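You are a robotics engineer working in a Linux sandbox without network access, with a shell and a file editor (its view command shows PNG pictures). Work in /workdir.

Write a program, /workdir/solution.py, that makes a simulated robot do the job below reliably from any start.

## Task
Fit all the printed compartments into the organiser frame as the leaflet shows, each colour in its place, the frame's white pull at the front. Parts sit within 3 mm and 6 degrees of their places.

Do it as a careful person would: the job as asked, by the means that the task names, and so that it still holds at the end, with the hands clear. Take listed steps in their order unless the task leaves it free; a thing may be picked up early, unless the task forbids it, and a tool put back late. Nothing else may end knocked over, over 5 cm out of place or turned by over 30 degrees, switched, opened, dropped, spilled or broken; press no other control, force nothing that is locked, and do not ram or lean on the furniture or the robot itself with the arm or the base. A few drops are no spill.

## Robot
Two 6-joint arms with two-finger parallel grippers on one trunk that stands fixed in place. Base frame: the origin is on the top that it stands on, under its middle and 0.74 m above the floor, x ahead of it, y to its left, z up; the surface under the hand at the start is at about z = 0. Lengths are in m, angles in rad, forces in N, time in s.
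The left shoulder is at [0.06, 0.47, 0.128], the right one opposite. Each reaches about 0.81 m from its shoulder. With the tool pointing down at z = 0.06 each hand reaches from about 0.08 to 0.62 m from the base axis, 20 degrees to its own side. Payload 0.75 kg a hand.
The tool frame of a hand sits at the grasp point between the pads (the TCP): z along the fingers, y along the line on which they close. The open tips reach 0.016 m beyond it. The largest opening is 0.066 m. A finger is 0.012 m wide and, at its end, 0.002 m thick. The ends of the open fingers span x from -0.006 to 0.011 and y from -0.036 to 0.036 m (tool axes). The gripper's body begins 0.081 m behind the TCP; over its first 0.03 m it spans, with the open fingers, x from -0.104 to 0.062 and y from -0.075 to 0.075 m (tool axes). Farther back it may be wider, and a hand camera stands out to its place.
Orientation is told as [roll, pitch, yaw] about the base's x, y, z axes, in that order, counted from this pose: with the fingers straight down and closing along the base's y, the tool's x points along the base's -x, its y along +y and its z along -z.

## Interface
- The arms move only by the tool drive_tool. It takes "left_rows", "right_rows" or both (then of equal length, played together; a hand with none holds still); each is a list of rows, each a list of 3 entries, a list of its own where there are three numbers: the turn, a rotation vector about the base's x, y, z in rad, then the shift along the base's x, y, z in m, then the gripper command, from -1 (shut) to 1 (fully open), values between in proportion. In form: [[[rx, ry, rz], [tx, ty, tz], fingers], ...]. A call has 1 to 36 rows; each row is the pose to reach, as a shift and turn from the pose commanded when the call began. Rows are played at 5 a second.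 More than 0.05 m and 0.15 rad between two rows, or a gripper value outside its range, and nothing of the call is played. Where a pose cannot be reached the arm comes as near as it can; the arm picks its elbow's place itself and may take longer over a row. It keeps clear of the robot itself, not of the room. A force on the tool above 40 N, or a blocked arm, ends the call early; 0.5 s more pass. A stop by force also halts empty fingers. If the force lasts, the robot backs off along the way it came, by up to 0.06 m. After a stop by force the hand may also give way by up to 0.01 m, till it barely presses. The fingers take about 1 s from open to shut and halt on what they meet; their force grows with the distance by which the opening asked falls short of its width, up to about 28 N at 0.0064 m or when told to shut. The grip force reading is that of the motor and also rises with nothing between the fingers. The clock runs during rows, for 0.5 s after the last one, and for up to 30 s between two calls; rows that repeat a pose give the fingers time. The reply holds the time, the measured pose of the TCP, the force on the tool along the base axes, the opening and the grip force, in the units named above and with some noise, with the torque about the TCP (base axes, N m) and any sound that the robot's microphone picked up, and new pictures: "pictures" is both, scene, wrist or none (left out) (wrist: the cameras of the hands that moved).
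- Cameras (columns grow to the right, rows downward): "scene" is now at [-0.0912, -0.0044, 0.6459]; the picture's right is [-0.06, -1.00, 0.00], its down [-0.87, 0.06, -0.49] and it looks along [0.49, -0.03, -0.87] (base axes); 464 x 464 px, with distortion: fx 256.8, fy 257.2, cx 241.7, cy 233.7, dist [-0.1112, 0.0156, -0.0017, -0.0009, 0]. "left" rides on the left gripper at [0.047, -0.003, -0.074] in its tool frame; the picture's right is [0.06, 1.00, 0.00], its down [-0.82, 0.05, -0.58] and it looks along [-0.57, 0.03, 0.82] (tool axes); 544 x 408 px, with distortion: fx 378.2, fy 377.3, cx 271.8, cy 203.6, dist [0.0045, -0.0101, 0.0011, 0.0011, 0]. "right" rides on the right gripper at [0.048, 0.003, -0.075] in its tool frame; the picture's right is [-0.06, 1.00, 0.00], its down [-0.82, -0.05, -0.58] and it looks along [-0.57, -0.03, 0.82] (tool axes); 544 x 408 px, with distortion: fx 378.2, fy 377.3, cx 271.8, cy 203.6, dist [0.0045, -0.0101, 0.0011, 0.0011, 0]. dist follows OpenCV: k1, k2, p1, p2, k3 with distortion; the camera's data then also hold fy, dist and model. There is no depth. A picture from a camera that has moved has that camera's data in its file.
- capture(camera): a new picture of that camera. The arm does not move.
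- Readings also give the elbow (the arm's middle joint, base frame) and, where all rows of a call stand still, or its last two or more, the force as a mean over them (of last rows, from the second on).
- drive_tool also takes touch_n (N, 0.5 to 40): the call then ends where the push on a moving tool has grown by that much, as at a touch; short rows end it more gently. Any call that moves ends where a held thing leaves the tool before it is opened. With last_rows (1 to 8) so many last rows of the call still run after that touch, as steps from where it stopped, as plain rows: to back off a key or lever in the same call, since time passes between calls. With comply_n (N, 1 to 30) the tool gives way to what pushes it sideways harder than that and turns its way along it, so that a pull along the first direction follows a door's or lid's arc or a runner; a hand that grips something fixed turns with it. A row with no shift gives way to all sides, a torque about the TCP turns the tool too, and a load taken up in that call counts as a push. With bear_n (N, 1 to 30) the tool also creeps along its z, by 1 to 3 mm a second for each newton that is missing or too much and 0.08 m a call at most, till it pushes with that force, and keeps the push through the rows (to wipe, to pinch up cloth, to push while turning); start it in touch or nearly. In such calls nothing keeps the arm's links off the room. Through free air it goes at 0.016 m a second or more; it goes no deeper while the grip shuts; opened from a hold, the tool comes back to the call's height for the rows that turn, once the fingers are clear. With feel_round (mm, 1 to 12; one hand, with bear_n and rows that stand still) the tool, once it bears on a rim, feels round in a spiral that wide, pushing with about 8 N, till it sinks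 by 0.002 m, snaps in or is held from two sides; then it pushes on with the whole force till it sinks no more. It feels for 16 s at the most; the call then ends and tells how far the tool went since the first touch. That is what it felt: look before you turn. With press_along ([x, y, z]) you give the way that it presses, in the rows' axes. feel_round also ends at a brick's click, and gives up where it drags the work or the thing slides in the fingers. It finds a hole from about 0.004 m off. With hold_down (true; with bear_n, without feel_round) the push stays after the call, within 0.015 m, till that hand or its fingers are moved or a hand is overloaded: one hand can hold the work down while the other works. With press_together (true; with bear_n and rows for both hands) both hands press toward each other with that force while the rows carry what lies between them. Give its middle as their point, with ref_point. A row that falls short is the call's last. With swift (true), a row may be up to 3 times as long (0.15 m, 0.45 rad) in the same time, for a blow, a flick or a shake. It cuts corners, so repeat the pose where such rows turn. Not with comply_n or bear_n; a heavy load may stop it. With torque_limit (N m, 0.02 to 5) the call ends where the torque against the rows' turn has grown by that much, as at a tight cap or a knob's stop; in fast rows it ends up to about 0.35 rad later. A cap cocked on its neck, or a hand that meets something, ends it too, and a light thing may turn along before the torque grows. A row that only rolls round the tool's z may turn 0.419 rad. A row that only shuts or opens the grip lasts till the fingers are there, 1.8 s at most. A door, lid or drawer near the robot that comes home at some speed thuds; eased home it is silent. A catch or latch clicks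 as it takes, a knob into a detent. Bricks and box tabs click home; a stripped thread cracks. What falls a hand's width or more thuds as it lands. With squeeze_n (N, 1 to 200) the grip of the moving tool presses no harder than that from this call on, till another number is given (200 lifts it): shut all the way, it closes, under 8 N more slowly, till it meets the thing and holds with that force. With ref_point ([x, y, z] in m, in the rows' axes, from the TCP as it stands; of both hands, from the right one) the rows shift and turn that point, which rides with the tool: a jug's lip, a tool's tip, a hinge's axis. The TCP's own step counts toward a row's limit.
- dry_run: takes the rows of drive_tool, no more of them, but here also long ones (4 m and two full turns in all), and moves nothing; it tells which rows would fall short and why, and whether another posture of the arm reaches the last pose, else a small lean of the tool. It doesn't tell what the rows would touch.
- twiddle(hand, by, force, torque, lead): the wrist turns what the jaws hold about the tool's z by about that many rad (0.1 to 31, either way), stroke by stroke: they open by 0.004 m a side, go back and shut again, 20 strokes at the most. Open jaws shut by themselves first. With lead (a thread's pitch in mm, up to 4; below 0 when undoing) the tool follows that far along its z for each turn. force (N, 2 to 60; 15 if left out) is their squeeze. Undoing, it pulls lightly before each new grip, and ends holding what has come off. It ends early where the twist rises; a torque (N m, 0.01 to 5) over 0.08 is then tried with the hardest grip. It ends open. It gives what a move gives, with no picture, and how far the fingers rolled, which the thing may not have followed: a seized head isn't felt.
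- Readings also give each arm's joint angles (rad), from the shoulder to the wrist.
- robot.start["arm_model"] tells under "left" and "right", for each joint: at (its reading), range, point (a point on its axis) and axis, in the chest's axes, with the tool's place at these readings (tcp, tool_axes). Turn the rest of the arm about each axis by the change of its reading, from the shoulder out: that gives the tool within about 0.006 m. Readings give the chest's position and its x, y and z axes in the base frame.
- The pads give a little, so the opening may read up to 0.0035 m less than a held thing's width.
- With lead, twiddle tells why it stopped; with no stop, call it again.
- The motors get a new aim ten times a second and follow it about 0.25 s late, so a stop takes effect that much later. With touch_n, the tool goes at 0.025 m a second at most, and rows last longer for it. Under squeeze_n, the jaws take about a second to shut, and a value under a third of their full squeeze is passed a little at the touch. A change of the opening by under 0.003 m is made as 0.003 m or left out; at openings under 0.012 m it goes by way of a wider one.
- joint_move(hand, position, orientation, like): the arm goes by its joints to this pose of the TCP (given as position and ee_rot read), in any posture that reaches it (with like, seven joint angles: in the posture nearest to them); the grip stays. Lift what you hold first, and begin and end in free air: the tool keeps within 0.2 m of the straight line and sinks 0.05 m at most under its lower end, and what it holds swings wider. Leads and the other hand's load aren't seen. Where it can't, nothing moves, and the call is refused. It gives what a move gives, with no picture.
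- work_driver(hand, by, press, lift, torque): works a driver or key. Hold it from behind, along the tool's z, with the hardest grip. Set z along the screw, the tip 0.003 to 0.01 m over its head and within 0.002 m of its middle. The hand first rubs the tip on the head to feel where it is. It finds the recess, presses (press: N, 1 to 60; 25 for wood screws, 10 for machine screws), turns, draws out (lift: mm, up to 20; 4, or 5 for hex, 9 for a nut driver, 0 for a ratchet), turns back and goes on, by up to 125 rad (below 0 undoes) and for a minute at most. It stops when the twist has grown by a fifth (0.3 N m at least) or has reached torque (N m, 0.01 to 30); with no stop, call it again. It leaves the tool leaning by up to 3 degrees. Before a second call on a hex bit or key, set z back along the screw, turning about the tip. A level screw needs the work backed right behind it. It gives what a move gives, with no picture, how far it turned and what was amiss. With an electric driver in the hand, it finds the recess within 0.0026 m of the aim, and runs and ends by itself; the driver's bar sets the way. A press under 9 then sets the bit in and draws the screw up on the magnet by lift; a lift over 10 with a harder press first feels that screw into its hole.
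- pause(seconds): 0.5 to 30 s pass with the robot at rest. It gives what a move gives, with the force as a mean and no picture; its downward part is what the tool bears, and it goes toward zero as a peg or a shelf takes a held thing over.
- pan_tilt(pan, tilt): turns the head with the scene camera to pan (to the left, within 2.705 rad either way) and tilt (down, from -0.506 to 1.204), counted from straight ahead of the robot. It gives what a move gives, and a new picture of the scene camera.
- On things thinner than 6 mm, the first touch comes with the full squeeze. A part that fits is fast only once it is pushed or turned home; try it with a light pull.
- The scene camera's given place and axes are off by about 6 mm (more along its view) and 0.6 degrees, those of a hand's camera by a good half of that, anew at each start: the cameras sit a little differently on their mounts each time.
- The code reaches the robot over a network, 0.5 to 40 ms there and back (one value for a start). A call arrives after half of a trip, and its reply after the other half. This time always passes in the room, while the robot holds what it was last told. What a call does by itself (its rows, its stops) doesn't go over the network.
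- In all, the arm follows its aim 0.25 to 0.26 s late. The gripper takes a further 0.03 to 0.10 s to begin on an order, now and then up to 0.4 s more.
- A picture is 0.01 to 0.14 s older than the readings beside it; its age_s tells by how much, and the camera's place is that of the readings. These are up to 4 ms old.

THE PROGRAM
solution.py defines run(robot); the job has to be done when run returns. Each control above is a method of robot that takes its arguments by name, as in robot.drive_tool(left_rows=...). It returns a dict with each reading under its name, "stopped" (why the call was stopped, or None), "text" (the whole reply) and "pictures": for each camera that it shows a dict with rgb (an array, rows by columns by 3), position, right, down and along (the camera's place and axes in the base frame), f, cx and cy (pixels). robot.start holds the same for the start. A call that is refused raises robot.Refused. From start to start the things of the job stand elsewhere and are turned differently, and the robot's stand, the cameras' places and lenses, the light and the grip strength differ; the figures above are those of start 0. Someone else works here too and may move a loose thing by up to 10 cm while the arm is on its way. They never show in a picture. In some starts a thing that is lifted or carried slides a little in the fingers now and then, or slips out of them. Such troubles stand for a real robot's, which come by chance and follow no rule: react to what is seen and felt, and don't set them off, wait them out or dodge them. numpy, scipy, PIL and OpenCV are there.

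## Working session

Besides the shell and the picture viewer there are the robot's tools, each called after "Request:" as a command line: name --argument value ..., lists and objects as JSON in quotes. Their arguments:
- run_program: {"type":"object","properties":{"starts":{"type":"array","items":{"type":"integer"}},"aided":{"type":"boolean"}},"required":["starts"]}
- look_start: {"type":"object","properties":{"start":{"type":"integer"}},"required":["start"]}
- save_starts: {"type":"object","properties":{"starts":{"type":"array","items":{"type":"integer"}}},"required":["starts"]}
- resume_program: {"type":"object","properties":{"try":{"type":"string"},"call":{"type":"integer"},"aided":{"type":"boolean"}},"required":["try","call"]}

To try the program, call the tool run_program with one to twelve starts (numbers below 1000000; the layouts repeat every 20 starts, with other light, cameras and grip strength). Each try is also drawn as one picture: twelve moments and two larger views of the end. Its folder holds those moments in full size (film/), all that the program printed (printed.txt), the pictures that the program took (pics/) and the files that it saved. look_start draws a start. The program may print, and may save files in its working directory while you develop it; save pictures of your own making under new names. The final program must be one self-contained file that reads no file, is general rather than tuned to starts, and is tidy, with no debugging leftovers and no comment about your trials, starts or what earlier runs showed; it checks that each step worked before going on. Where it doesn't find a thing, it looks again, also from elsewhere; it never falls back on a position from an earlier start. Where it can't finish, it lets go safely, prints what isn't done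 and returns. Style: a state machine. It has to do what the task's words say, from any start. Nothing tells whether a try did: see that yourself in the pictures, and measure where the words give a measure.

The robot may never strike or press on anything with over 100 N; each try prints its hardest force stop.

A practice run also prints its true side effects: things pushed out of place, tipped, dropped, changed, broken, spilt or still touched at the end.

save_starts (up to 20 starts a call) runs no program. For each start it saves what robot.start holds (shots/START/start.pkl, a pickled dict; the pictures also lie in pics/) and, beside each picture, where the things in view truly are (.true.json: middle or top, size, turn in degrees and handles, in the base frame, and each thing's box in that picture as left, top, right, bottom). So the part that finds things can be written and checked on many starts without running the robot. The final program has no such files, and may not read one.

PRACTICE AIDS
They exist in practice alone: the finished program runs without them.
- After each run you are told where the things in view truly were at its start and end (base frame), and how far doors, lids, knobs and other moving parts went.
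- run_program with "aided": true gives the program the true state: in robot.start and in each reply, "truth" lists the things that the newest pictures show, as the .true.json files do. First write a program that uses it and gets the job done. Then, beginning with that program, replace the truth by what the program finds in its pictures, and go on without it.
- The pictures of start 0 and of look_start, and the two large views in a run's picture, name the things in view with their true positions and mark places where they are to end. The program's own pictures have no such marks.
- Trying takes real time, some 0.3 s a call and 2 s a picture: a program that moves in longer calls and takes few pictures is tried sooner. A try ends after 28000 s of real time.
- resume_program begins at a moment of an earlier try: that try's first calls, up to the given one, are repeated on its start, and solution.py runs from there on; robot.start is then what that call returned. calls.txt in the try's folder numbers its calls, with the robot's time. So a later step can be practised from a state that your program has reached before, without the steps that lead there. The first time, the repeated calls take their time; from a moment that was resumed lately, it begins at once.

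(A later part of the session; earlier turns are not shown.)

```bash
cd /workdir && cat src/c_arm.py src/d_plan.py
```

```text
# -------------------------------------------------------------------------------------- arms

UPPER_ARM = np.array([0.05955, 0, 0.3])
FOREARM = 0.3
WRIST_TO_TCP = 0.1997
FLANGE = turn(1, np.pi / 2)
JOINT_LOW = np.array([-2.0, -1.7, 0.4, -2.9, 0.2, -3.0])
JOINT_HIGH = np.array([2.0, 1.2, 3.0, 2.9, 2.15, 3.0])
JOINT_RESERVE = np.array([0.1, 0.03, 0.15, 0.1, 0.1, 0.17])  # kept free for corrections
MAX_ROWS = 36


class Setback(Exception):
    """A step did not work out; the job goes on from a new survey."""


class Arm:
    """One arm: its kinematics, what the pictures tell of its errors, and its motions."""

    def __init__(self, robot, name):
        self.robot, self.name = robot, name
        self.side = 1 if name == "left" else -1
        self.shoulder = np.array([0.06, 0.47 * self.side, 0.128])
        self.read(robot.start)
        self.restart()
        self.mount = inv(self.reading) @ camera_pose(robot.start["pictures"][name])
        self.calibrated = False
        self.neutral = None
        self.opening = FULL_OPENING
        self.frame = None  # the frame's pose, as this hand last saw it
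        self.offset = np.eye(4)  # from the head camera's view of things to this hand's
        # Kalman filter of the joints' zero errors and of the places of the things seen.
        self.estimate = np.zeros(6)
        self.covariance = np.diag(np.square(np.array([1, 1.5, 1.5, 2, 2, 3]) * DEG))
        self.landmarks = {}

    def links(self, joints):
        """The poses of the elbow, the wrist and the tool."""
        elbow = shift(*self.shoulder) @ turn(2, joints[0]) @ turn(1, joints[1]) @ shift(*UPPER_ARM)
        wrist = elbow @ turn(1, joints[2] - np.pi / 2) @ shift(FOREARM)
        tool = wrist @ turn(0, joints[3]) @ turn(1, joints[4]) @ turn(0, joints[5])
        return elbow, wrist, tool @ shift(WRIST_TO_TCP) @ FLANGE

    def forward(self, joints):
        return self.links(joints)[2]

    def inverse(self, pose):
        """The joints for a pose; beyond the reach, those of the stretched arm."""
        x, y, z = pose[:3, 3] - WRIST_TO_TCP * pose[:3, 2] - self.shoulder
        upper, crank = norm(UPPER_ARM), np.arctan2(UPPER_ARM[0], UPPER_ARM[2])
        span = np.clip(norm((x, y, z)), 0.05, upper + FOREARM - 1e-6)
        swing = np.arctan2(y, x)
        lift = (np.arctan2(np.hypot(x, y), z) - crank
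                - np.arccos((upper ** 2 + span ** 2 - FOREARM ** 2) / (2 * upper * span)))
        bend = (np.pi + crank
                - np.arccos((upper ** 2 + FOREARM ** 2 - span ** 2) / (2 * upper * FOREARM)))
        rest = (turn(2, swing) @ turn(1, lift + bend - np.pi / 2)).T[:3, :3] @ (pose @ FLANGE.T)[:3, :3]
        return np.array([swing, lift, bend, np.arctan2(rest[1, 0], -rest[2, 0]),
                         np.arccos(np.clip(rest[0, 0], -1, 1)), np.arctan2(rest[0, 1], rest[0, 2])])

    @property
    def pose(self):
        """Where the tool truly is, as far as is known."""
        return self.forward(self.joints + self.estimate[:6])

    def solve(self, pose):
        """The joint readings that bring the tool to a pose."""
        return self.inverse(pose) - self.estimate[:6]

    def reaches(self, *poses, reserve=1.0):
        joints = np.array([self.solve(pose) for pose in poses])
        return bool(((joints > JOINT_LOW + reserve * JOINT_RESERVE)
                     & (joints < JOINT_HIGH - reserve * JOINT_RESERVE)).all())

    def learn(self, thing, seen, level):
        """Improves the joints' zero errors by the sight of a thing that stands at that level."""
        relative = inv(self.pose) @ seen
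        if thing not in self.landmarks:
            self.landmarks[thing] = len(self.estimate)
            self.estimate = np.r_[self.estimate, flat(seen)]
            self.covariance = np.pad(self.covariance, (0, 3))
            self.covariance[-3:, -3:] = np.eye(3)
        place = self.landmarks[thing] + np.arange(3)

        def miss(state):
            sight = self.forward(self.joints + state[:6]) @ relative
            return to_twist(inv(planar(*state[place], level)) @ sight)

        for moved in (False, True):
            if moved:
                self.estimate[place] = flat(seen)
                self.covariance[place] = self.covariance[:, place] = 0
                self.covariance[place, place] = 1
            error = miss(self.estimate)
            slopes = np.zeros((6, len(self.estimate)))
            for k in np.r_[:6, place]:
                slopes[:, k] = (miss(self.estimate + 1e-5 * np.eye(slopes.shape[1])[k]) - error) / 1e-5
            spread = inv(slopes @ self.covariance @ slopes.T + np.diag(sigmas(0.4, 1.3) ** 2))
            if error @ spread @ error < 25:
                gain = self.covariance @ slopes.T @ spread
                self.estimate -= gain @ error
                self.covariance -= gain @ slopes @ self.covariance
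                break
        return self.pose @ relative

    def read(self, reply):
        self.reading = shift(*reply[self.name + "_position"])
        self.reading[:3, :3] = Rotation.from_euler("xyz", reply[self.name + "_ee_rot"]).as_matrix()
        self.reading = self.reading @ DOWN
        self.joints = self.inverse(self.reading)
        self.width = reply[self.name + "_width"]

    def restart(self):
        """Takes the present pose as the commanded one."""
        self.command = self.reading
        self.aim = self.joints  # the command without its lead against friction
        self.lead = np.zeros(6)  # from -1 to 1: the way that each joint went last
        self.trail = np.zeros(3), np.eye(4)  # how far the tool rests off its aim

    def between(self, start, end, count):
        """Joints along a way on which the wrist goes straight and a held thing stays level."""
        a, b = (self.forward(joints) @ shift(z=-WRIST_TO_TCP) for joints in (start, end))
        yaw = (end - start) @ (1, 0, 0, 0, 0, -1)
        rest = to_twist(turn(2, -yaw) @ b @ inv(a)) * (1, 1, 1, 0, 0, 0)
        for share in np.arange(1, count + 1) / count:
            pose = turn(2, share * yaw) @ from_twist(share * rest) @ a
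            pose[:3, 3] = a[:3, 3] + share * (b - a)[:3, 3]
            pose[2, 3] += WRIST_TO_TCP * (a[2, 2] + share * (b - a)[2, 2] - pose[2, 2])
            joints = self.inverse(pose @ shift(z=WRIST_TO_TCP))
            roll = start[5] + share * (end - start)[5]
            joints[5] = np.clip(roll + wrap(joints[5] - roll), JOINT_LOW[5], JOINT_HIGH[5])
            yield joints

    def commands(self, pose, stride):
        """The commands that lead to a pose. Each joint is led by the width of its friction."""
        goal = shift(*-self.trail[0]) @ self.forward(self.solve(pose)) @ inv(self.trail[1])
        start, end = self.aim, self.inverse(goal)
        change = to_twist(inv(self.forward(start)) @ goal)
        rolled = abs((end - start) @ (1, 0, 0, 0, 0, -1))
        count = int(max(norm(change[3:]) / stride, max(norm(change[:3]), rolled) / 0.11)) + 1
        for joints in self.between(start, end, count):
            self.lead = np.clip(self.lead + (joints - self.aim) / 0.002, -1, 1)
            self.aim = joints
            radius = norm(self.forward(joints)[:2, 3] - self.shoulder[:2])
            friction = np.array([3, 5.5 + 16 * radius, 7.5, 3, 5, 3]) * 1e-3
            yield self.forward(joints + friction * self.lead)

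    def play(self, commands, pictures="none"):
        """Sends the commands as rows, in as many calls as it takes."""
        poses = [self.command]
        for command in commands:
            last = poses[-1]
            change = to_twist(inv(last) @ command)
            count = int(max(norm(change[3:]) / 0.047, norm(change[:3]) / 0.14)) + 1
            poses += [last @ from_twist(change * (k + 1) / count) for k in range(count)]
        fingers = 2 * self.opening / FULL_OPENING - 1
        while len(poses) > 1:
            rows = []
            for pose in poses[1:MAX_ROWS + 1]:
                turned = to_twist(pose @ inv(self.command))[:3]
                if norm(turned) > 2.8:
                    break
                rows.append([turned.tolist(), (pose - self.command)[:3, 3].tolist(), fingers])
            poses = poses[len(rows):]
            reply = self.robot.drive_tool(**{self.name + "_rows": rows},
                                          pictures=pictures if len(poses) == 1 else "none")
            self.command = poses[0]
            self.read(reply)
            if reply["stopped"] or "out of reach" in reply["text"]:
                self.restart()
                raise Setback(f"the {self.name} arm stopped: {reply['stopped'] or 'out of reach'}")
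        return reply

    def move(self, *poses, stride=30 * MM, free=True, look=False):
        """Goes through the poses. `free` tells that the hand will touch nothing at the end."""
        if not self.reaches(*poses, reserve=0):
            raise Setback(f"a pose is out of the {self.name} arm's reach")
        commands = [command for pose in poses for command in self.commands(pose, stride)]
        reply = self.play(commands + commands[-1:], "wrist" if look else "none")
        if free:
            aimed = self.forward(self.aim)
            turned = inv(aimed) @ self.reading
            turned[:3, 3] = 0
            self.trail = (self.reading - aimed)[:3, 3], turned
        return self.picture(reply) if look else None

    def ease(self, pose):
        """Comes to a pose always from the same side, so that friction acts alike, and looks."""
        swing = turn(2, self.solve(pose)[0] + np.pi / 2)[:2, 0]
        before = shift(*5 * MM * swing, 14 * MM) @ pose
        return self.move(before, before, before, pose, stride=8 * MM, look=True)

    def set_fingers(self, opening):
        self.opening = opening
        self.play([self.command] * 2)

    def picture(self, reply=None):
        reply = reply or self.robot.capture(camera=self.name)
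        finger = finger_points(self.width, (0, 43, 62))
        hidden = [apply(self.pose, finger * (1, side, 1)) for side in (1, -1)]
        return Picture(reply["pictures"][self.name], self.pose @ self.mount, hidden, self.neutral)

    def calibrate(self):
        """Finds the camera's true place on its mount from the outlines of the fingers."""
        shot = self.robot.capture(camera=self.name)["pictures"][self.name]
        picture = Picture(shot, self.mount, neutral=np.zeros(2))
        fit = picture.fit(finger_edges(self.width), Boxes(), np.eye(4), sigmas(0, (3, 3, 4.5)))
        if fit.good(0.55) and (fit.spread[3:] < 0.3 * MM).all():
            self.mount = inv(fit.motion) @ self.mount
            self.calibrated = True

    def outlines(self):
        """Convex point sets that together cover the arm."""
        elbow, wrist, tool = self.links(self.joints)
        ball = 45 * MM * CUBE
        spots = self.shoulder * (1, 1, 0), self.shoulder, elbow[:3, 3], wrist[:3, 3]
        return ([np.vstack([a + ball, b + ball]) for a, b in zip(spots, spots[1:])]
                + [np.vstack([apply(tool, hand_points(self.width)), wrist[:3, 3] + ball])])


# ---------------------------------------------------------------------------------- planning

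GRIP_DEPTH = 13 * MM
GRIP_OPENINGS = (66 * MM, 56 * MM)
RELEASE_OPENING = 54 * MM
PINCH_OPENING = 24 * MM
PINCH_HEIGHT = 15 * MM
CARRY_LEVEL = 80 * MM  # of the underside of a carried part
LEANS = np.array([0, 8, -8, 16, -16, 24, -24]) * DEG
VIEW_SPOTS = np.array([(-10, 45, 0), (-10, -45, 0), (60, 0, 0), (100, 0, 0), (125, 0, 0)]) * MM
FRAME_HOME = np.array([0.255, 0.0, -np.pi / 2])


def fingertips_at(x, y, z, yaw, lean=0.0):
    """The tool's pose with its fingertips at a point, leaning about the line they close on."""
    return planar(x, y, yaw, z) @ turn(1, lean) @ DOWN @ shift(*-PAD)


def raised(pose, height):
    return shift(z=height) @ pose


def clearance(obstacles, pose, points):
    return obstacles.distance(apply(pose, points)).min()


def grip_spots(part):
    """Places and directions in which the fingers span the part's width on flat walls."""
    for yaw in np.arange(4) * np.pi / 2:
        along, across = turn(2, yaw)[:2, :2].T
        spots = {tuple(np.round(cell + offset * along, 4)) for cell in part.cells
                 for offset in np.arange(-3, 4) * 7.5 * MM}
        for spot in map(np.array, sorted(spots)):
            ends = spot - 12 * MM * along, spot + 12 * MM * along
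            if all(part.covers(end) and not part.covers(end + PITCH * across)
                   and not part.covers(end - PITCH * across) for end in ends):
                yield spot, yaw, abs(spot @ along)


def release_height(part_in_slot, grip, obstacles):
    """How far above its seat the part has to be let go, for the fingers to touch nothing."""
    points = np.vstack([hand_points(2 * PART_HALF), hand_points(RELEASE_OPENING)])
    for height in np.arange(0, 23) * MM:
        if clearance(obstacles, part_in_slot @ shift(z=height) @ grip, points) > 1.2 * MM:
            return height
    return np.inf


def entry_gap(part, pose, neighbours):
    """The least sideways gap between a part and its neighbours, were it lowered from that pose."""
    lower_rim = apply(pose, part.corners[part.corners[:, 2] < MM])
    return neighbours.distance(lower_rim * (1, 1, 0) + (0, 0, FRAME_HEIGHT)).min()


def entry_aim(part, slot, neighbours):
    """The small sideways shift that keeps a part clearest of its neighbours' rims."""
    return max(grid((0, -1.3, 1.3), (0, -1.3, 1.3)) * MM,
               key=lambda aim: min(entry_gap(part, slot @ shift(*aim), neighbours), 2.3 * MM)
               - 0.1 * norm(aim))


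def blind_spots(frame, tool):
    """How many of the places that the hand's camera sees past its load lie outside of the frame."""
    spots = apply(inv(frame) @ planar(*flat(tool @ DOWN)), VIEW_SPOTS)
    return (np.abs(spots[:, :2]) > FRAME_HALF).any(1).sum()


class Grasp:
    """A way to move a part: the tool's pose on it, the opening and the part's turn in its slot."""

    def __init__(self, cost, arm, grip, opening, symmetry):
        self.cost, self.arm, self.grip, self.opening = cost, arm, grip, opening
        self.symmetry = symmetry


def plan_grasp(arm, part, pose, frame, around_part, around_slot):
    """The best way for an arm to take a part from its pose to its slot, or None."""
    slot, options = frame @ part.slot, []
    for spot, yaw, imbalance in grip_spots(part):
        for lean in LEANS:
            grip = fingertips_at(*spot, PART_HEIGHT - GRIP_DEPTH, yaw, lean)
            if not arm.reaches(pose @ grip, raised(pose @ grip, CARRY_LEVEL - pose[2, 3])):
                continue
            for symmetry in part.symmetries:
                target = slot @ symmetry @ grip
                if arm.reaches(target, raised(target, CARRY_LEVEL - FRAME_FLOOR)):
                    rolls = np.array([arm.solve(pose @ grip)[5], arm.solve(target)[5]])
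                    cost = (imbalance / MM * 0.1 + abs(lean) / DEG * 0.1
                            + 0.2 * np.ptp(rolls) + 0.15 * np.abs(rolls).sum()
                            + 0.25 * blind_spots(frame, target))
                    options.append((cost, grip, symmetry))
    best = None
    for cost, grip, symmetry in sorted(options, key=lambda option: option[0]):
        if best and cost > best.cost:
            break
        cost += release_height(slot @ symmetry, grip, around_slot) / MM * 0.08
        for opening in GRIP_OPENINGS:
            points = hand_points(opening)
            room = clearance(around_part, pose @ grip, points)
            own = clearance(part.body, grip, points)
            total = cost + max(0, 10 - room / MM) ** 2 * 0.05 + (FULL_OPENING - opening) / MM * 0.05
            if room > -4 * MM and own > 3 * MM and total < (best.cost if best else np.inf):
                best = Grasp(total, arm, grip, opening, symmetry)
    return best


def viewpoint(arm, target, distance, yaw, obstacles):
    """A pose from which the hand's camera has the target in mid-picture, near a wanted yaw."""
    points = hand_points(FULL_OPENING)
    choices = grid(np.arange(-6, 6) * 30, (0, 12, 24, -12, 35), (1, 0.8)) * (DEG, DEG, 1)
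    for swing, lean, share in sorted(choices, key=lambda c: abs(c[0]) + 2 * abs(c[1]) - 4 * c[2]):
        pose = planar(*target[:2], yaw + swing, target[2]) @ turn(1, lean) @ DOWN
        pose = pose @ shift(*share * distance * np.array([0.52, 0, -0.85])) @ shift(-0.048, 0, 0.075)
        if (arm.reaches(pose) and pose[2, 3] > CARRY_LEVEL + 15 * MM
                and clearance(obstacles, pose, points) > 25 * MM):
            return pose
    raise Setback(f"the {arm.name} hand finds no place to look from")


def plan_slide(frame, obstacles):
    """Poses along which the frame slides between the obstacles to its home, pull to the front."""
    step = 5 * MM
    xs, ys = np.arange(-0.1, 0.75, step), np.arange(-0.45, 0.45, step)
    floor = grid(xs, ys, [4 * MM])
    room = np.minimum(obstacles.distance(floor), norm(floor[:, :2], axis=1) - POLE_FOOT)
    room = room.reshape(len(xs), len(ys)).astype(np.float32)
    x, y, yaw = flat(frame.pose)
    sweep = wrap(FRAME_HOME[2] - yaw)
    yaws = yaw + sweep * np.r_[np.zeros(20), np.linspace(0, 1, int(abs(sweep) / 0.06) + 2),
                               np.ones(12)]
    outline = cv2.convexHull(np.float32(np.vstack((frame.body + frame.pull).corners())[:, :2]))[:, 0]
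    moves = grid(range(-2, 3), range(-2, 3))
    total = np.full(room.shape, np.inf)
    total[round((x - xs[0]) / step), round((y - ys[0]) / step)] = 0
    origins = []
    for angle in yaws:
        footprint = np.zeros((71, 71), np.uint8)
        corners = (outline @ turn(2, angle)[:2, :2].T)[:, ::-1] / step + 35
        cv2.fillConvexPoly(footprint, np.round(corners * 16).astype(np.int32), 1, shift=4)
        squeeze = np.maximum(15 - cv2.erode(room, footprint) / MM, 0) ** 2 * 0.02
        arrivals = np.array([np.roll(total, move, (0, 1)) + 0.1 * norm(move) ** 2 for move in moves])
        origins.append(arrivals.argmin(0))
        total = arrivals.min(0) + squeeze
    astray = np.hypot(xs[:, None] - FRAME_HOME[0], ys - FRAME_HOME[1]) / MM
    cell = np.array(np.unravel_index(np.argmin(total + 0.3 * astray), room.shape))
    way = []
    for angle, origin in zip(yaws[::-1], origins[::-1]):
        place = xs[cell[0]], ys[cell[1]], angle
        if not way or place != way[-1]:
            way.append(place)
        cell = cell - moves[origin[tuple(cell)]]
    return [planar(*place) for place in way[::-1]]


def pinch_spots():
    """Poses of the tool on the frame's wall, beside each cell of the border."""
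    for k in range(4):
        a, b = np.roll(FRAME_HALF, k)
        for along in np.arange(-b + 28 * MM, b - 27 * MM, PITCH / 2):
            for yaw in (np.pi / 2, -np.pi / 2):
                for lean in LEANS[:5]:
                    grip = fingertips_at(a - 2.5 * MM, along, PINCH_HEIGHT, yaw, lean)
                    yield turn(2, k * np.pi / 2) @ grip, abs(along) / MM * 0.01 + abs(lean) / DEG * 0.05


def plan_pinch(arms, way, contents, surroundings):
    """The arm and the grip that take the frame farthest along a way, and how many poses far."""
    open_hand, shut_hand = hand_points(PINCH_OPENING), hand_points(5 * MM)
    best = np.inf, None, None, 0
    for grip, cost in pinch_spots():
        if (clearance(contents, grip, open_hand) < 4 * MM
                or clearance(surroundings, way[0] @ grip, open_hand) < 8 * MM):
            continue
        for arm in arms:
            count, roll = 0, arm.solve(way[0] @ grip)[5]
            for pose in (place @ grip for place in way):
                last_roll, roll = roll, arm.solve(pose)[5]
                if (not arm.reaches(pose, raised(pose, 70 * MM)) or abs(roll - last_roll) > 1
                        or clearance(surroundings, pose, shut_hand) < 8 * MM):
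                    break
                count += 1
            total = cost + len(way) - count + 0.1 * abs(roll)
            if count > 1 and total < best[0]:
                best = total, arm, grip, count
    return best[1:]
```

```bash
cd /workdir && cat src/e_scene.py src/f_job.py
```

```text
# ------------------------------------------------------------------------------------- scene

WORK_MIDDLE = np.array([0.35, 0.0, 0.02])
WORK_RADIUS = 0.62


class Scene:
    """What is known of the things on the table, in the head camera's view of them."""

    def __init__(self):
        self.frame = Frame()
        self.parts = [Part(letter, colour) for letter, colour in STEPS]
        self.leaflet = None
        self.boards = Boxes()
        self.neutral = None

    def seated(self):
        return [part for part in self.parts if part.seated]

    def loose(self):
        return [part for part in self.parts if not part.seated]

    def contents(self):
        """The seated parts, in the frame's axes."""
        return sum((part.body.at(part.slot) for part in self.seated()), Boxes())

    def surroundings(self, but=None):
        """All that stands outside of the frame."""
        return sum((part.body.at(part.pose) for part in self.loose()
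                    if part is not but and part.pose is not None), self.leaflet + POLE + self.boards)

    def frame_model(self, pose):
        """The edges and the solids of the frame and all that is seated in it."""
        seated = self.seated()
        edges = np.vstack([self.frame.edges] + [edges_at(p.slot, p.edges) for p in seated])
        solids = sum((p.walls.at(p.slot) for p in seated), self.frame.walls)
        return edges_at(pose, edges), solids.at(pose)

    @staticmethod
    def frame_likeness(picture):
        return np.where(picture.hues == HUE["wood"], -1, 1).astype(np.float32)

    def frame_agrees(self, picture, pose, blockers):
        """Whether the frame's outline is where the pose has it, and not a cell farther on."""
        eye = picture.pose[:3, 3]
        bare = np.float32(picture.hues == HUE["wood"])
        dark = np.float32((picture.hues == HUE["neutral"]) & (picture.light < -0.7))
        outer = blockers + (self.frame.body + self.contents()).at(pose) + self.surroundings()
        for k in range(4):
            a, b = np.roll(FRAME_HALF, k)
            along = np.linspace(-b, b, 40) * 0.9
            side = pose @ turn(2, k * np.pi / 2)
            within = apply(side, grid(a - np.arange(10, 35, 5) * MM, along, [FRAME_FLOOR]))
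            beyond = apply(side, grid(a + np.arange(10, 40, 5) * MM, along, [12 * MM]))
            for wrong, points, solids in ((bare, within, blockers), (dark, beyond, outer)):
                share, count = picture.mean(wrong, points[~solids.hide(points, eye)])
                if count > 10 and share > 0.5:
                    return False
        return True

    def find_frame(self, picture):
        """The frame's pose, with the pull told by its white, or None."""
        score = self.frame_likeness(picture)
        body = self.frame.body + self.contents()
        dark = np.where(picture.light < -0.6, score, -1)
        seeds = picture.peaks(dark, WORK_MIDDLE, 0.22, 0.15, 2)
        found = [picture.search(score, body, planar(*seed, 0), 0.1, np.pi / 2) for seed in seeds]
        pose, match = max(found, key=lambda pair: pair[1], default=(None, 0))
        if match < 0.55:
            return None
        choices = pose, pose @ turn(2, np.pi)
        if self.frame.pose is not None and self.seated():
            return max(choices, key=lambda choice: choice[:3, 0] @ self.frame.pose[:3, 0])
        white = np.where(picture.hues == HUE["wood"], 0.3, 1) * np.exp(picture.light)
        pulls = [max(picture.mean(np.float32(white), apply(choice, line))[0]
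                     for line in grid((-104, -101, -98, -107, -110), np.arange(-25, 26, 5), [22])
                     [:, (1, 0, 2)].reshape(5, -1, 3) * MM) for choice in choices]
        return choices[np.argmax(pulls)] if max(pulls) > 1.25 * min(pulls) else None

    def find_leaflet(self, picture):
        """Finds the lower edge of the leaflet: paper behind it, wood before it and at its sides."""
        step = 4 * MM
        middle = np.array([0.57, 0, 0])
        view, axis = picture.top_view(self.frame_likeness(picture), middle, 0.48, step)
        half = round(LEAFLET_HALF / step)
        template = -np.ones((2 * half + 17, 17), np.float32)
        template[8:-8, 8:] = 1
        response = cv2.filter2D(view, -1, template)
        response[:, np.abs(axis) > 0.12] = response[np.abs(axis) > 0.22] = -np.inf
        x, y = middle[:2] + axis[list(cv2.minMaxLoc(response)[3])]
        self.leaflet = leaflet_boxes(shift(x, y))

    def find_boards(self, picture):
        """Finds each board as the even, pale patch of wood that lies around its parts."""
        wood = picture.hues == HUE["wood"]
        redness = picture.chroma[..., 0]
        for side in (1, -1):
            places = np.array([part.pose[:3, 3] for part in self.loose()
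                               if part.pose is not None and side * part.pose[1, 3] > 0.05])
            if len(places) < 2:
                continue
            middle = (places.min(0) + places.max(0)) / 2
            patch = picture.silhouette(middle + 0.1 * CUBE * (1, 1, 0)) & picture.clear & wood
            even = np.clip((np.median(redness[patch > 0]) + 0.04 - redness) / 0.03, -1, 1)
            score = np.float32(np.where(wood & (picture.clear > 0), even, 0.5))
            whole = Picture(picture.shot, picture.pose, neutral=picture.neutral)
            pose, _ = whole.search(score, BOARD, shift(*middle[:2]), 0.05, 0.3)
            fit = picture.fit(edges_at(pose, BOARD_EDGES), Boxes(), pose, sigmas((0, 0, 3), (12, 12, 0)))
            if fit.good(0.35):
                self.boards += BOARD.at(fit.motion @ pose)

    def level_at(self, place):
        off_boards = self.boards.items and self.boards.distance(np.r_[place[:2], 0][None])[0] > MM
        return 0.0 if off_boards else BOARD_HEIGHT

    def find_parts(self, picture, held):
        """Finds the loose parts outside of the frame; the pose of one that is not found is None."""
        for points in (self.frame.body + self.frame.pull + self.contents()).at(self.frame.pose).corners():
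            picture.mask(points)
        loose = sorted((part for part in self.loose() if part is not held),
                       key=lambda part: part.hue == HUE["neutral"])
        for part in loose:
            score = picture.likeness(part.colour)
            found = [picture.search(score, part.core, shift(*seed, self.level_at(seed)), 0.04,
                                    np.pi / len(part.symmetries))
                     for seed in picture.peaks(score, WORK_MIDDLE, WORK_RADIUS, PITCH, 4)]
            pose, match = max(found, key=lambda pair: pair[1], default=(None, 0))
            part.pose = pose if match > 0.4 else None
            if part.pose is not None:
                for points in part.body.at(pose).corners():
                    picture.mask(points, 0)
        twins = [part for part in loose if part.colour == "yellow" and part.pose is not None]
        if len(twins) == 2 and twins[0].pose[1, 3] < twins[1].pose[1, 3]:
            twins[0].pose, twins[1].pose = twins[1].pose, twins[0].pose

    def update(self, picture, held=None):
        """Takes in a picture of the head camera. Tells whether the frame was found."""
        self.neutral = picture.neutral
        if self.leaflet is None:
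            self.find_leaflet(picture)
        for points in self.leaflet.corners():
            picture.mask(points, 0)
        picture.keep(grid(np.linspace(0.08, 0.62, 5), np.linspace(-0.58, 0.58, 9), (0, 0.04)))
        pose = self.find_frame(picture)
        if pose is None:
            return False
        fit = picture.fit(*self.frame_model(pose), pose, sigmas((0, 0, 1.5), (5, 5, 0)))
        self.frame.pose = fit.motion @ pose
        self.find_parts(picture, held)
        if not self.boards.items:
            self.find_boards(picture)
        return True


# --------------------------------------------------------------------------------------- job

PARK = (0.27, 0.46, 0.2)
TRAVEL_HEIGHT = 0.10  # of an empty hand
HEAD_POSES = ((0.0, 1.0), (0.25, 0.9), (-0.25, 0.9), (0.0, 1.15))
HOVER_LEVEL = 44 * MM  # of the part above its seat
ENTRY_LEVEL = 25 * MM
MAX_SETBACKS = 6
MAX_SLIDES = 8


def corner_miss(part, offset):
    """The farthest that a corner of the part is off its seat, sideways and upwards."""
    miss = apply(offset, part.corners) - part.corners
    return norm(miss[:, :2], axis=1).max(), miss[:, 2].max()


class Job:
    """The state machine. Each state is a method that returns the next state."""

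    def __init__(self, robot):
        self.robot = robot
        self.arms = [Arm(robot, name) for name in ("left", "right")]
        self.scene = Scene()
        self.arm = self.part = self.grasp = None
        self.held = None  # the pose of the held part in the tool frame
        self.seen = None  # the pose of the part, as the hand last saw it
        self.setbacks = self.slides = 0

    def run(self):
        state = self.survey
        while state:
            try:
                state = state()
            except (Setback, self.robot.Refused) as setback:
                print(f"{len(self.robot.log)} {state.__name__}: {str(setback)[:75]}")
                self.setbacks += 1
                state = self.survey if self.setbacks < MAX_SETBACKS else None

    # Moving about

    def lifted(self, arm):
        """The hand's pose, raised till neither it nor its load can touch anything."""
        height = TRAVEL_HEIGHT - arm.pose[2, 3]
        if self.held is not None and arm is self.arm:
            height = CARRY_LEVEL - apply(arm.pose @ self.held, self.part.corners)[:, 2].min()
        return [raised(arm.pose, height)] if height > 10 * MM else []

    def park(self, arm):
        place = shift(*np.multiply(PARK, (1, arm.side, 1)))
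        if norm(arm.pose[:3, 3] - place[:3, 3]) > 0.04:
            arm.move(*self.lifted(arm), place @ DOWN)

    def travel(self, arm, pose, look=False):
        for other in self.arms:
            if other is not arm:
                self.park(other)
        return arm.move(*self.lifted(arm), pose, look=look)

    def holding(self):
        if self.held is not None and abs(self.arm.width - 2 * PART_HALF) > 6 * MM:
            self.held = None
        return self.held is not None

    def check_grip(self):
        if not self.holding():
            raise Setback(f"the {self.part.colour} part has left the fingers")

    # Seeing

    def frame_pose(self, arm):
        return arm.offset @ self.scene.frame.pose if arm.frame is None else arm.frame

    def slot_pose(self):
        return self.frame_pose(self.arm) @ self.part.slot @ self.grasp.symmetry

    def fit_frame(self, arm, picture, pose, blockers=Boxes()):
        """Finds the frame near that pose in a hand's picture."""
        pivot = shift(*arm.pose[:3, 3])
        for sigma in (sigmas(0.8, 2.5), sigmas(1.5, 6)):
            fit = picture.fit(*self.scene.frame_model(pose), pivot, sigma, blockers)
            seen = fit.motion @ pose
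            if fit.good() and self.scene.frame_agrees(picture, seen, blockers):
                return seen, fit
        raise Setback("the frame is not where it was")

    def take_in(self, arm, frame, fit):
        """Keeps a sight of the frame, and learns from it of the arm's errors."""
        if fit.complete():
            frame = arm.learn(self.scene.frame, frame, 0.0)
        arm.frame = frame

    def sight_frame(self, arm):
        """Looks at the whole frame with an empty hand."""
        scene, pose = self.scene, self.frame_pose(arm)
        heading = np.arctan2(*(pose[:2, 3] - arm.shoulder[:2])[::-1])
        view = viewpoint(arm, pose[:3, 3], 0.27, heading, scene.surroundings())
        picture = self.travel(arm, view, look=True)
        pose, _ = picture.search(scene.frame_likeness(picture), scene.frame.body + scene.contents(),
                                 pose, 50 * MM, 8 * DEG)
        for _ in range(3):
            pose = picture.fit(*scene.frame_model(pose), pose, sigmas(3, (7, 7, 10))).motion @ pose
        self.take_in(arm, *self.fit_frame(arm, picture, pose))
        arm.offset = shift(*(arm.frame - scene.frame.pose)[:2, 3])
        arm.neutral = picture.neutral
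        return picture

    def fit_part(self, picture, pose, pivot, *spreads, blockers=Boxes()):
        """Finds the part near that pose, trying one spread after the other."""
        for sigma in spreads:
            fit = picture.fit(edges_at(pose, self.part.edges), self.part.walls.at(pose), pivot,
                              sigma, blockers)
            if fit.good(0.55):
                return fit.motion @ pose, fit
        raise Setback(f"the {self.part.colour} part is not where it was")

    def sight_part(self, picture, pose, sigma):
        """Finds the loose part in the hand's picture."""
        self.seen, fit = self.fit_part(picture, pose, pose @ shift(z=PART_HEIGHT), sigma, 2 * sigma)
        if fit.complete():
            self.seen = self.arm.learn(self.part, self.seen, self.part.pose[2, 3])

    def sight_slot(self, picture):
        """Finds the held part and the frame in the hand's picture. Returns the part's offset."""
        arm = self.arm
        self.check_grip()
        frame = self.frame_pose(arm)
        pose, _ = self.fit_part(picture, arm.pose @ self.held, arm.pose @ shift(*PAD),
                                sigmas((1, 2, 1), (2, 1, 2)), sigmas((3, 10, 3), (7, 2, 7)),
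                                blockers=self.scene.frame_model(frame)[1])
        self.held = inv(arm.pose) @ pose
        self.take_in(arm, *self.fit_frame(arm, picture, frame, self.part.walls.at(pose)))
        return inv(self.slot_pose()) @ arm.pose @ self.held

    def over_slot(self, height, aside=(0, 0)):
        """The tool's pose that has the held part so high above its seat."""
        return self.slot_pose() @ shift(*aside, height) @ inv(self.held)

    def plan(self, arm, pose):
        """The arm's best grasp of the part at that pose."""
        scene, frame = self.scene, self.frame_pose(arm)
        tray = (scene.frame.walls + scene.contents()).at(frame)
        nearby = scene.surroundings(self.part).at(shift(*(pose - self.part.pose)[:3, 3]))
        return plan_grasp(arm, self.part, pose, frame, nearby + tray, tray + scene.leaflet)

    # States

    def survey(self):
        """Parks both arms and finds everything with the head camera."""
        for arm in sorted(self.arms, key=lambda arm: arm is not self.arm):
            if not (arm is self.arm and self.holding()) and arm.opening < PINCH_OPENING:
                arm.set_fingers(RELEASE_OPENING if arm.width > PINCH_OPENING else PINCH_OPENING)
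            self.park(arm)
        for arm in self.arms:
            if not (arm is self.arm and self.holding()):
                if arm.opening < FULL_OPENING:
                    arm.set_fingers(FULL_OPENING)
                if not arm.calibrated:
                    arm.calibrate()
        hidden = [points for arm in self.arms for points in arm.outlines()]
        held = self.part if self.holding() else None
        if held:
            hidden.append(apply(self.arm.pose @ self.held, held.corners))
        for arm in self.arms:
            if not (held and arm is self.arm):
                arm.frame = None
        for pan, nod in HEAD_POSES:
            shot = self.robot.pan_tilt(pan=pan, tilt=nod)["pictures"]["scene"]
            picture = Picture(shot, camera_pose(shot), hidden, self.scene.neutral)
            if self.scene.update(picture, held) and all(p.pose is not None for p in self.scene.loose()):
                return self.carry if held else self.choose
        raise Setback("not all things are in sight")

    def choose(self):
        """Picks the next part in the leaflet's order and the arm for it."""
        if not self.scene.loose():
            return self.inspect
        x, _, yaw = flat(self.scene.frame.pose) - FRAME_HOME
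        if self.slides < MAX_SLIDES and (abs(wrap(yaw)) > 10 * DEG or (x > 0.04 and not self.slides)):
            return self.slide_frame
        self.part = self.scene.loose()[0]
        grasps = [grasp for arm in self.arms if (grasp := self.plan(arm, arm.offset @ self.part.pose))]
        if not grasps:
            if self.slides < MAX_SLIDES:
                return self.slide_frame
            raise Setback(f"no hand can take the {self.part.colour} part to its place")
        self.grasp = min(grasps, key=lambda grasp: grasp.cost)
        self.arm = self.grasp.arm
        if self.arm.frame is None:
            self.sight_frame(self.arm)
        return self.approach

    def slide_frame(self):
        """Pinches the frame's wall and slides it within reach of both arms, pull to the front."""
        scene = self.scene
        self.slides += 1
        way = plan_slide(scene.frame, scene.surroundings())
        arm, grip, count = plan_pinch(self.arms, way, scene.contents() + scene.frame.pull,
                                      scene.surroundings())
        if arm is None:
            raise Setback("no hand can slide the frame")
        self.arm = arm
        self.sight_frame(arm)
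        arm.opening = PINCH_OPENING
        for height in (70 * MM, 35 * MM):
            picture = self.travel(arm, raised(self.frame_pose(arm) @ grip, height), look=True) \
                if height > 50 * MM else arm.move(raised(self.frame_pose(arm) @ grip, height), look=True)
            self.take_in(arm, *self.fit_frame(arm, picture, self.frame_pose(arm)))
        pinch = self.frame_pose(arm) @ grip
        arm.move(pinch, stride=10 * MM, free=False)
        if (arm.pose - pinch)[2, 3] > 7 * MM:
            raise Setback("the fingers did not get down over the frame's wall")
        arm.set_fingers(0.0)
        if not 2 * MM < arm.width < 9 * MM:
            raise Setback("the fingers missed the frame's wall")
        bias = planar(*flat(pinch @ inv(grip))) @ inv(way[0])
        arm.move(*(bias @ place @ grip for place in way[1:count]), free=False)
        arm.set_fingers(PINCH_OPENING)
        return self.survey

    def approach(self):
        """Looks at the part from above, settles the grasp and brings the open fingers over it."""
        arm, part = self.arm, self.part
        pose = arm.offset @ part.pose
        heading = flat(pose @ self.grasp.grip @ DOWN)[2]
        view = viewpoint(arm, (pose @ shift(z=PART_HEIGHT))[:3, 3], 0.2, heading,
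                         self.scene.surroundings())
        arm.opening = FULL_OPENING
        picture = self.travel(arm, view, look=True)
        for points in (self.scene.frame.body + self.scene.contents()).at(arm.frame).corners():
            picture.mask(points)
        pose, match = picture.search(picture.likeness(part.colour), part.core, pose, 70 * MM,
                                     np.pi / len(part.symmetries))
        if match < 0.4:
            raise Setback(f"the {part.colour} part is not where it was")
        self.sight_part(picture, pose, sigmas((1.5, 1.5, 3), (2.5, 2.5, 4)))
        self.grasp = self.plan(arm, self.seen)
        if self.grasp is None:
            raise Setback(f"the {arm.name} hand finds no grip on the {part.colour} part")
        arm.opening = self.grasp.opening
        return self.grip

    def grip(self):
        """Goes down around the part and shuts the fingers."""
        arm, part, grip = self.arm, self.part, self.grasp.grip
        above = raised(self.seen @ grip, GRIP_DEPTH + 15 * MM)
        picture = arm.move(raised(above, 25 * MM), above, look=True)
        self.sight_part(picture, self.seen, sigmas(1.5, 3))
        if norm((arm.pose - self.seen @ grip)[:2, 3]) > 2.5 * MM:
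            arm.move(raised(self.seen @ grip, GRIP_DEPTH + 6 * MM), stride=10 * MM)
        arm.move(self.seen @ grip, stride=10 * MM, free=False)
        if (arm.pose - self.seen @ grip)[2, 3] > 6 * MM:
            raise Setback(f"the fingers did not get down around the {part.colour} part")
        arm.set_fingers(0.0)
        miss = to_twist(inv(self.seen @ grip) @ arm.pose) * (0, 1, 0, 1, 0, 1)
        self.held = inv(grip @ from_twist(miss))
        self.check_grip()
        return self.carry

    def carry(self):
        """Takes the part over its place."""
        self.sight_slot(self.travel(self.arm, self.over_slot(CARRY_LEVEL - FRAME_FLOOR), look=True))
        return self.insert

    def insert(self):
        """Lines the part up just above its neighbours' rims and brings it in between them."""
        arm, part = self.arm, self.part
        slot, neighbours = part.slot @ self.grasp.symmetry, self.scene.contents()
        best, drift = entry_aim(part, slot, neighbours), np.zeros(2)
        for attempt in range(8):
            aim = best + 0.25 * MM * attempt * turn(2, 2.4 * attempt)[:2, 0]
            for _ in range(3):
                offset = self.sight_slot(arm.ease(self.over_slot(HOVER_LEVEL, aim - drift)))
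                landing = shift(*(drift + best - aim)) @ offset
                if (corner_miss(part, landing)[0] < 3.5 * MM
                        and entry_gap(part, slot @ landing, neighbours) > 0.2 * MM):
                    break
            goal = self.over_slot(ENTRY_LEVEL, aim - drift)
            arm.move(goal, stride=6 * MM, free=False)
            if (arm.pose - goal)[2, 3] < 4.5 * MM:
                return self.lower
            offset = self.sight_slot(arm.picture())
            drift += 0.6 * (offset[:2, 3] - aim)
            arm.move(self.over_slot(HOVER_LEVEL, offset[:2, 3]), stride=10 * MM, free=False)
        raise Setback(f"the {part.colour} part catches on a rim")

    def lower(self):
        """Lowers the part onto its seat, or as far as the fingers can go."""
        arm, part = self.arm, self.part
        tray = (self.scene.frame.walls + self.scene.contents()).at(arm.frame)
        stop = release_height(self.slot_pose(), inv(self.held), tray)
        drift = np.zeros(2)
        for _ in range(4):
            goal = self.over_slot(stop or -3 * MM, -drift)
            offset = self.sight_slot(arm.move(goal, stride=6 * MM, free=False, look=True))
            if corner_miss(part, offset)[0] < 2.5 * MM and offset[2, 3] < stop + 5 * MM:
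                return self.release
            drift += 0.7 * offset[:2, 3]
            arm.move(self.over_slot(stop + 7 * MM, -drift), stride=6 * MM, free=False)
        raise Setback(f"the {part.colour} part does not go into its place")

    def release(self):
        """Lets go, rises and checks that the part has sunk into its seat."""
        arm, part = self.arm, self.part
        arm.set_fingers(RELEASE_OPENING)
        self.held = None
        picture = arm.move(raised(arm.pose, 20 * MM), raised(arm.pose, TRAVEL_HEIGHT - arm.pose[2, 3]),
                           stride=15 * MM, look=True)
        slot, frame = self.slot_pose(), self.frame_pose(arm)
        pose, _ = self.fit_part(picture, slot, slot @ shift(z=PART_HEIGHT), sigmas(1.5, 3),
                                sigmas(6, 8), blockers=self.scene.frame_model(frame)[1])
        pose = inv(arm.pose) @ pose
        self.take_in(arm, *self.fit_frame(arm, picture, frame, part.walls.at(arm.pose @ pose)))
        offset = inv(self.slot_pose()) @ arm.pose @ pose
        if max(corner_miss(part, offset)) > 2.2 * MM:
            print(part.colour, arm.name, "seat", to_twist(offset) / sigmas(1, 1))
        part.seated = True
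        return self.choose

    def inspect(self):
        """Checks the filled frame from above and takes the hands clear."""
        for arm in self.arms:
            self.park(arm)


def run(robot):
    np.set_printoptions(precision=1, suppress=True, linewidth=200)
    Job(robot).run()
```

```bash
cd /workdir && cat dev/lib.py dev/replay.py dev/show.py dev/tail.py dev/build.sh dev/t12.py; ls runs | tail -50; nproc; free -g
```

```text
import pickle,sys,time,json,glob,types
def load_src(pat='src/[a-z]_*.py'):
    for f in sorted(glob.glob(pat)): exec(compile(open(f).read(),f,'exec'),globals())
load_src()
np.set_printoptions(linewidth=200,suppress=True,precision=1)
def load(run):
    L=pickle.load(open(f'runs/{run}/log.pkl','rb'))
    for _,_,r in L:
        for v in r['pictures'].values(): v['rgb']=cv2.imdecode(v['rgb'],1)
    return L
def truth(s): return json.load(open(glob.glob(f'shots/{s%20}/pics/*scene*.true.json')[0]))['things']
def sheet(ims,name,cols=3):
    ims=list(ims); H=max(i.shape[0] for i in ims); W=max(i.shape[1] for i in ims)
    ims=[np.pad(i,((0,H-i.shape[0]),(0,W-i.shape[1]),(0,0))) for i in ims]
    while len(ims)%cols: ims.append(ims[0]*0)
    cv2.imwrite(name,np.vstack([np.hstack(ims[i:i+cols]) for i in range(0,len(ims),cols)])[...,::-1])
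# usage: replay.py RUN [last_call] [calls to draw, comma separated]
exec(open('dev/lib.py').read())
run_name=sys.argv[1]; last=int(sys.argv[2]) if len(sys.argv)>2 else 10**6
draw=[int(x) for x in sys.argv[3].split(',')] if len(sys.argv)>3 and sys.argv[3] else []
first=int(sys.argv[4]) if len(sys.argv)>4 else 0
L=load(run_name)
class End(Exception): pass
class Fake:
    class Refused(Exception): pass
    def __init__(s): s.start=L[0][2]; s.k=0
    log=property(lambda s: range(s.k+1))
    def __getattr__(s,name):
        def call(**kw):
            s.k+=1
            if s.k>=len(L) or s.k>last: raise End('end')
            n,k0,r=L[s.k]
            if n!=name or {k for k in kw if 'rows' in k}!={k for k in k0 if 'rows' in k} or kw.get('pictures')!=k0.get('pictures'): raise End(f'diverged at {s.k}: {name} vs {n}')
            return r
        return call
robot=Fake(); shown={}
_fit=Picture.fit; _search=Picture.search; _move=Arm.move; _print=print
def print(*a,**k):
    if robot.k>=first: _print(*a,**k)
def canvas(p):
    if robot.k not in shown:
        im=(255*(p.shot['rgb']/255.)**.8*(.65+.35*p.clear[...,None])).astype('u1'); z=816/im.shape[1]
        im=cv2.resize(im,None,fx=z,fy=z,interpolation=cv2.INTER_CUBIC); cv2.putText(im,str(robot.k),(5,25),0,.9,(255,0,0),2); shown[robot.k]=im
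    return shown[robot.k],816/p.clear.shape[1]
def fit(p,edges,solids,pivot,sigma,blockers=Boxes(),**kw):
    f=_fit(p,edges,solids,pivot,sigma,blockers,**kw)
    print(f'   [{robot.k}] fit {sys._getframe(1).f_code.co_name} n{len(edges)} sup {f.support:.2f} cnt {f.count:.0f}',to_twist(inv(pivot)@f.motion@pivot)/sigmas(1,1),'spread %.2f %.2f'%((f.spread[:3]/DEG).max(),(f.spread[3:]/MM).max()))
    if robot.k in draw:
        im,z=canvas(p); seen=p.visible(edges_at(f.motion,edges),solids.at(f.motion)+blockers)
        if len(seen):
            px=p.project(seen[:,:3]); n=(p.project(seen[:,:3]+1e-4*seen[:,3:6])-px)[:,::-1]*(1,-1); n/=norm(n,axis=1)[:,None]
            n*=np.sign(((p.project(seen[:,:3]+1e-4*seen[:,6:9])-px)*n).sum(1))[:,None]
            a,w=p.crossings(seen,px,n,4); ok=w[:,8]*np.exp(-.5*(a[:,8]/.8)**2)>.4
            for u,o in zip(px,ok): cv2.circle(im,tuple(int(x) for x in np.round((u+.5)*z-.5)),2 if not o else 1,(0,255,0) if o else (255,0,255),-1)
    return f
def search(p,score,body,guess,reach,sweep):
    pose,m=_search(p,score,body,guess,reach,sweep)
    if p.clear.shape[1]>500 or robot.k in draw: print(f'   [{robot.k}] search {m:.2f}',(flat(pose)-flat(guess))/(MM,MM,DEG))
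    if robot.k in draw:
        im,z=canvas(p)
        for P in body.at(pose).corners(): cv2.polylines(im,[np.round(p.project(P[[1,3,7,5]])*z).astype('i4')],True,(0,200,255),1)
    return pose,m
def move(a,*poses,**kw):
    r=_move(a,*poses,**kw); e=to_twist(a.pose@inv(poses[-1])); e[3:]=(a.pose-poses[-1])[:3,3]
    print(f'[{robot.k}] {sys._getframe(1).f_code.co_name} {a.name[0]} at',np.round(a.pose[:3,3]*1000),'err',e/sigmas(1,1),'w%.1f'%(a.width*1000)); return r
Picture.fit=fit; Picture.search=search; Arm.move=move
job=Job(robot)
try: job.run()
except End as e: _print(e)
_print([a.estimate[:6]/DEG for a in job.arms],[a.neutral*100 for a in job.arms if a.neutral is not None])
if shown: sheet(shown.values(),'dev/a.png',2)
exec(open('dev/lib.py').read())
L=load(sys.argv[1]); a,b=int(sys.argv[2]),int(sys.argv[3]); z=float(sys.argv[4]) if len(sys.argv)>4 else .7; ims=[]
for k in range(a,min(b+1,len(L))):
    for n,v in L[k][2]['pictures'].items():
        im=cv2.resize((255*(v['rgb']/255.)**.8).astype('u1'),None,fx=z,fy=z,interpolation=cv2.INTER_AREA); cv2.putText(im,f'{k}{n[0]}',(5,20),0,.7,(255,0,0),2); ims.append(im)
sheet(ims,'dev/a.png',int(1700/(544*z)))


# ---- DEV LOGGING
import pickle as _pickle, traceback as _tb, time as _time
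class _Logged:
    def __init__(self, robot):
        self._r = robot; self.start = robot.start; self.Refused = robot.Refused; self.log = [("start", {}, self._pack(robot.start))]
    def _pack(self, rep):
        rep = dict(rep)
        rep["pictures"] = {k: {**v, "rgb": cv2.imencode(".png", v["rgb"])[1]} for k, v in (rep.get("pictures") or {}).items()}
        return rep
    def __getattr__(self, name):
        def call(**kw):
            rep = getattr(self._r, name)(**kw)
            self.log.append((name, kw, self._pack(rep)))
            return rep
        return call
_run = run
def run(robot):
    r = _Logged(robot); t = _time.time()
    try:
        _run(r)
    except Exception:
        print(_tb.format_exc())
    finally:
        _pickle.dump(r.log, open("log.pkl", "wb"))
        print("real %.0f s" % (_time.time() - t))
#!/bin/bash
cd /workdir && cat src/[a-z]_*.py dev/tail.py > solution.py && python -m pyflakes solution.py 2>/dev/null; python -c "import ast;ast.parse(open('solution.py').read())"
exec(open('dev/lib.py').read())
def true_scene(s):
    th=truth(s); sc=Scene(); f=th[0]
    sc.frame.pose=planar(*f['centre'][:2],f['yaw']*DEG)@shift(0,.006)
    sc.boards=sum((BOARD.at(planar(*b['centre'][:2],(b['yaw']+90)*DEG)) for b in th if 'board' in b['name']),Boxes())
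    l=([x for x in th if x['name']=='leaflet']+[dict(centre=[.65,0])])[0]; sc.leaflet=leaflet_boxes(shift(l['centre'][0]-.097,l['centre'][1]))
    return sc
for s in range(10,20):
    d=pickle.load(open(f'shots/{s}/start.pkl','rb')); robot=types.SimpleNamespace(start=d); job=Job(robot)
    if s<10:
        sh=load(f'008_start{s}')[-1][2]['pictures']['scene']; sc=job.scene; sc.update(Picture(sh,camera_pose(sh)))
    else: sc=true_scene(s)
    t=time.time(); way=plan_slide(sc.frame,sc.surroundings()); t1=time.time()
    arm,grip,count=plan_pinch(job.arms,way,sc.contents()+sc.frame.pull,sc.surroundings()); t2=time.time()
    out=np.vstack([edge((a,-b,4),(a,b,4),INWARD,0)[:,:3]@turn(2,k*np.pi/2)[:3,:3].T for k,(a,b) in enumerate(2*[(118,95.5),(95.5,118)])])
    cl=[min(sc.boards.distance(apply(w,out)).min(),norm(apply(w,out)[:,:2],axis=1).min()-.055) for w in way]
    print(s,len(way),count,arm and arm.name,grip is not None and grip[:3,3]*1000,flat(way[0])/(MM,MM,DEG),flat(way[-1])/(MM,MM,DEG),'clear %.0f'%(min(cl)*1000),'%.1f %.1f'%(t1-t,t2-t1),end=' ')
    if s<10:
        sc.frame.pose=way[-1]; t=time.time()
        for p in sc.parts:
            job.part=p; g=[g for a in job.arms if (g:=job.plan(a,p.pose))]
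            g=min(g,key=lambda g:g.cost) if g else None
            print(g and '%s%.0f/%.0f'%(g.arm.name[0],g.cost,tilt(g.grip@DOWN)/DEG),end=' '); p.seated=True
        print('%.1f'%(time.time()-t),end='')
    print()
002_start1
003_start2
004_start0
005_start0
006_start0
007_start0
007_start5
008_start0
008_start1
008_start2
008_start3
008_start4
008_start5
008_start6
008_start7
008_start8
008_start9
009_start1
010_start1
011_start1
011_start2
012_start18
012_start2
012_start3
012_start4
013_start0
013_start10
013_start11
013_start12
013_start13
013_start14
013_start15
013_start5
013_start6
013_start7
013_start8
013_start9
2
               total        used        free      shared  buff/cache   available
Mem:               3           0           3           0           0           3
Swap:              0           0           0
```

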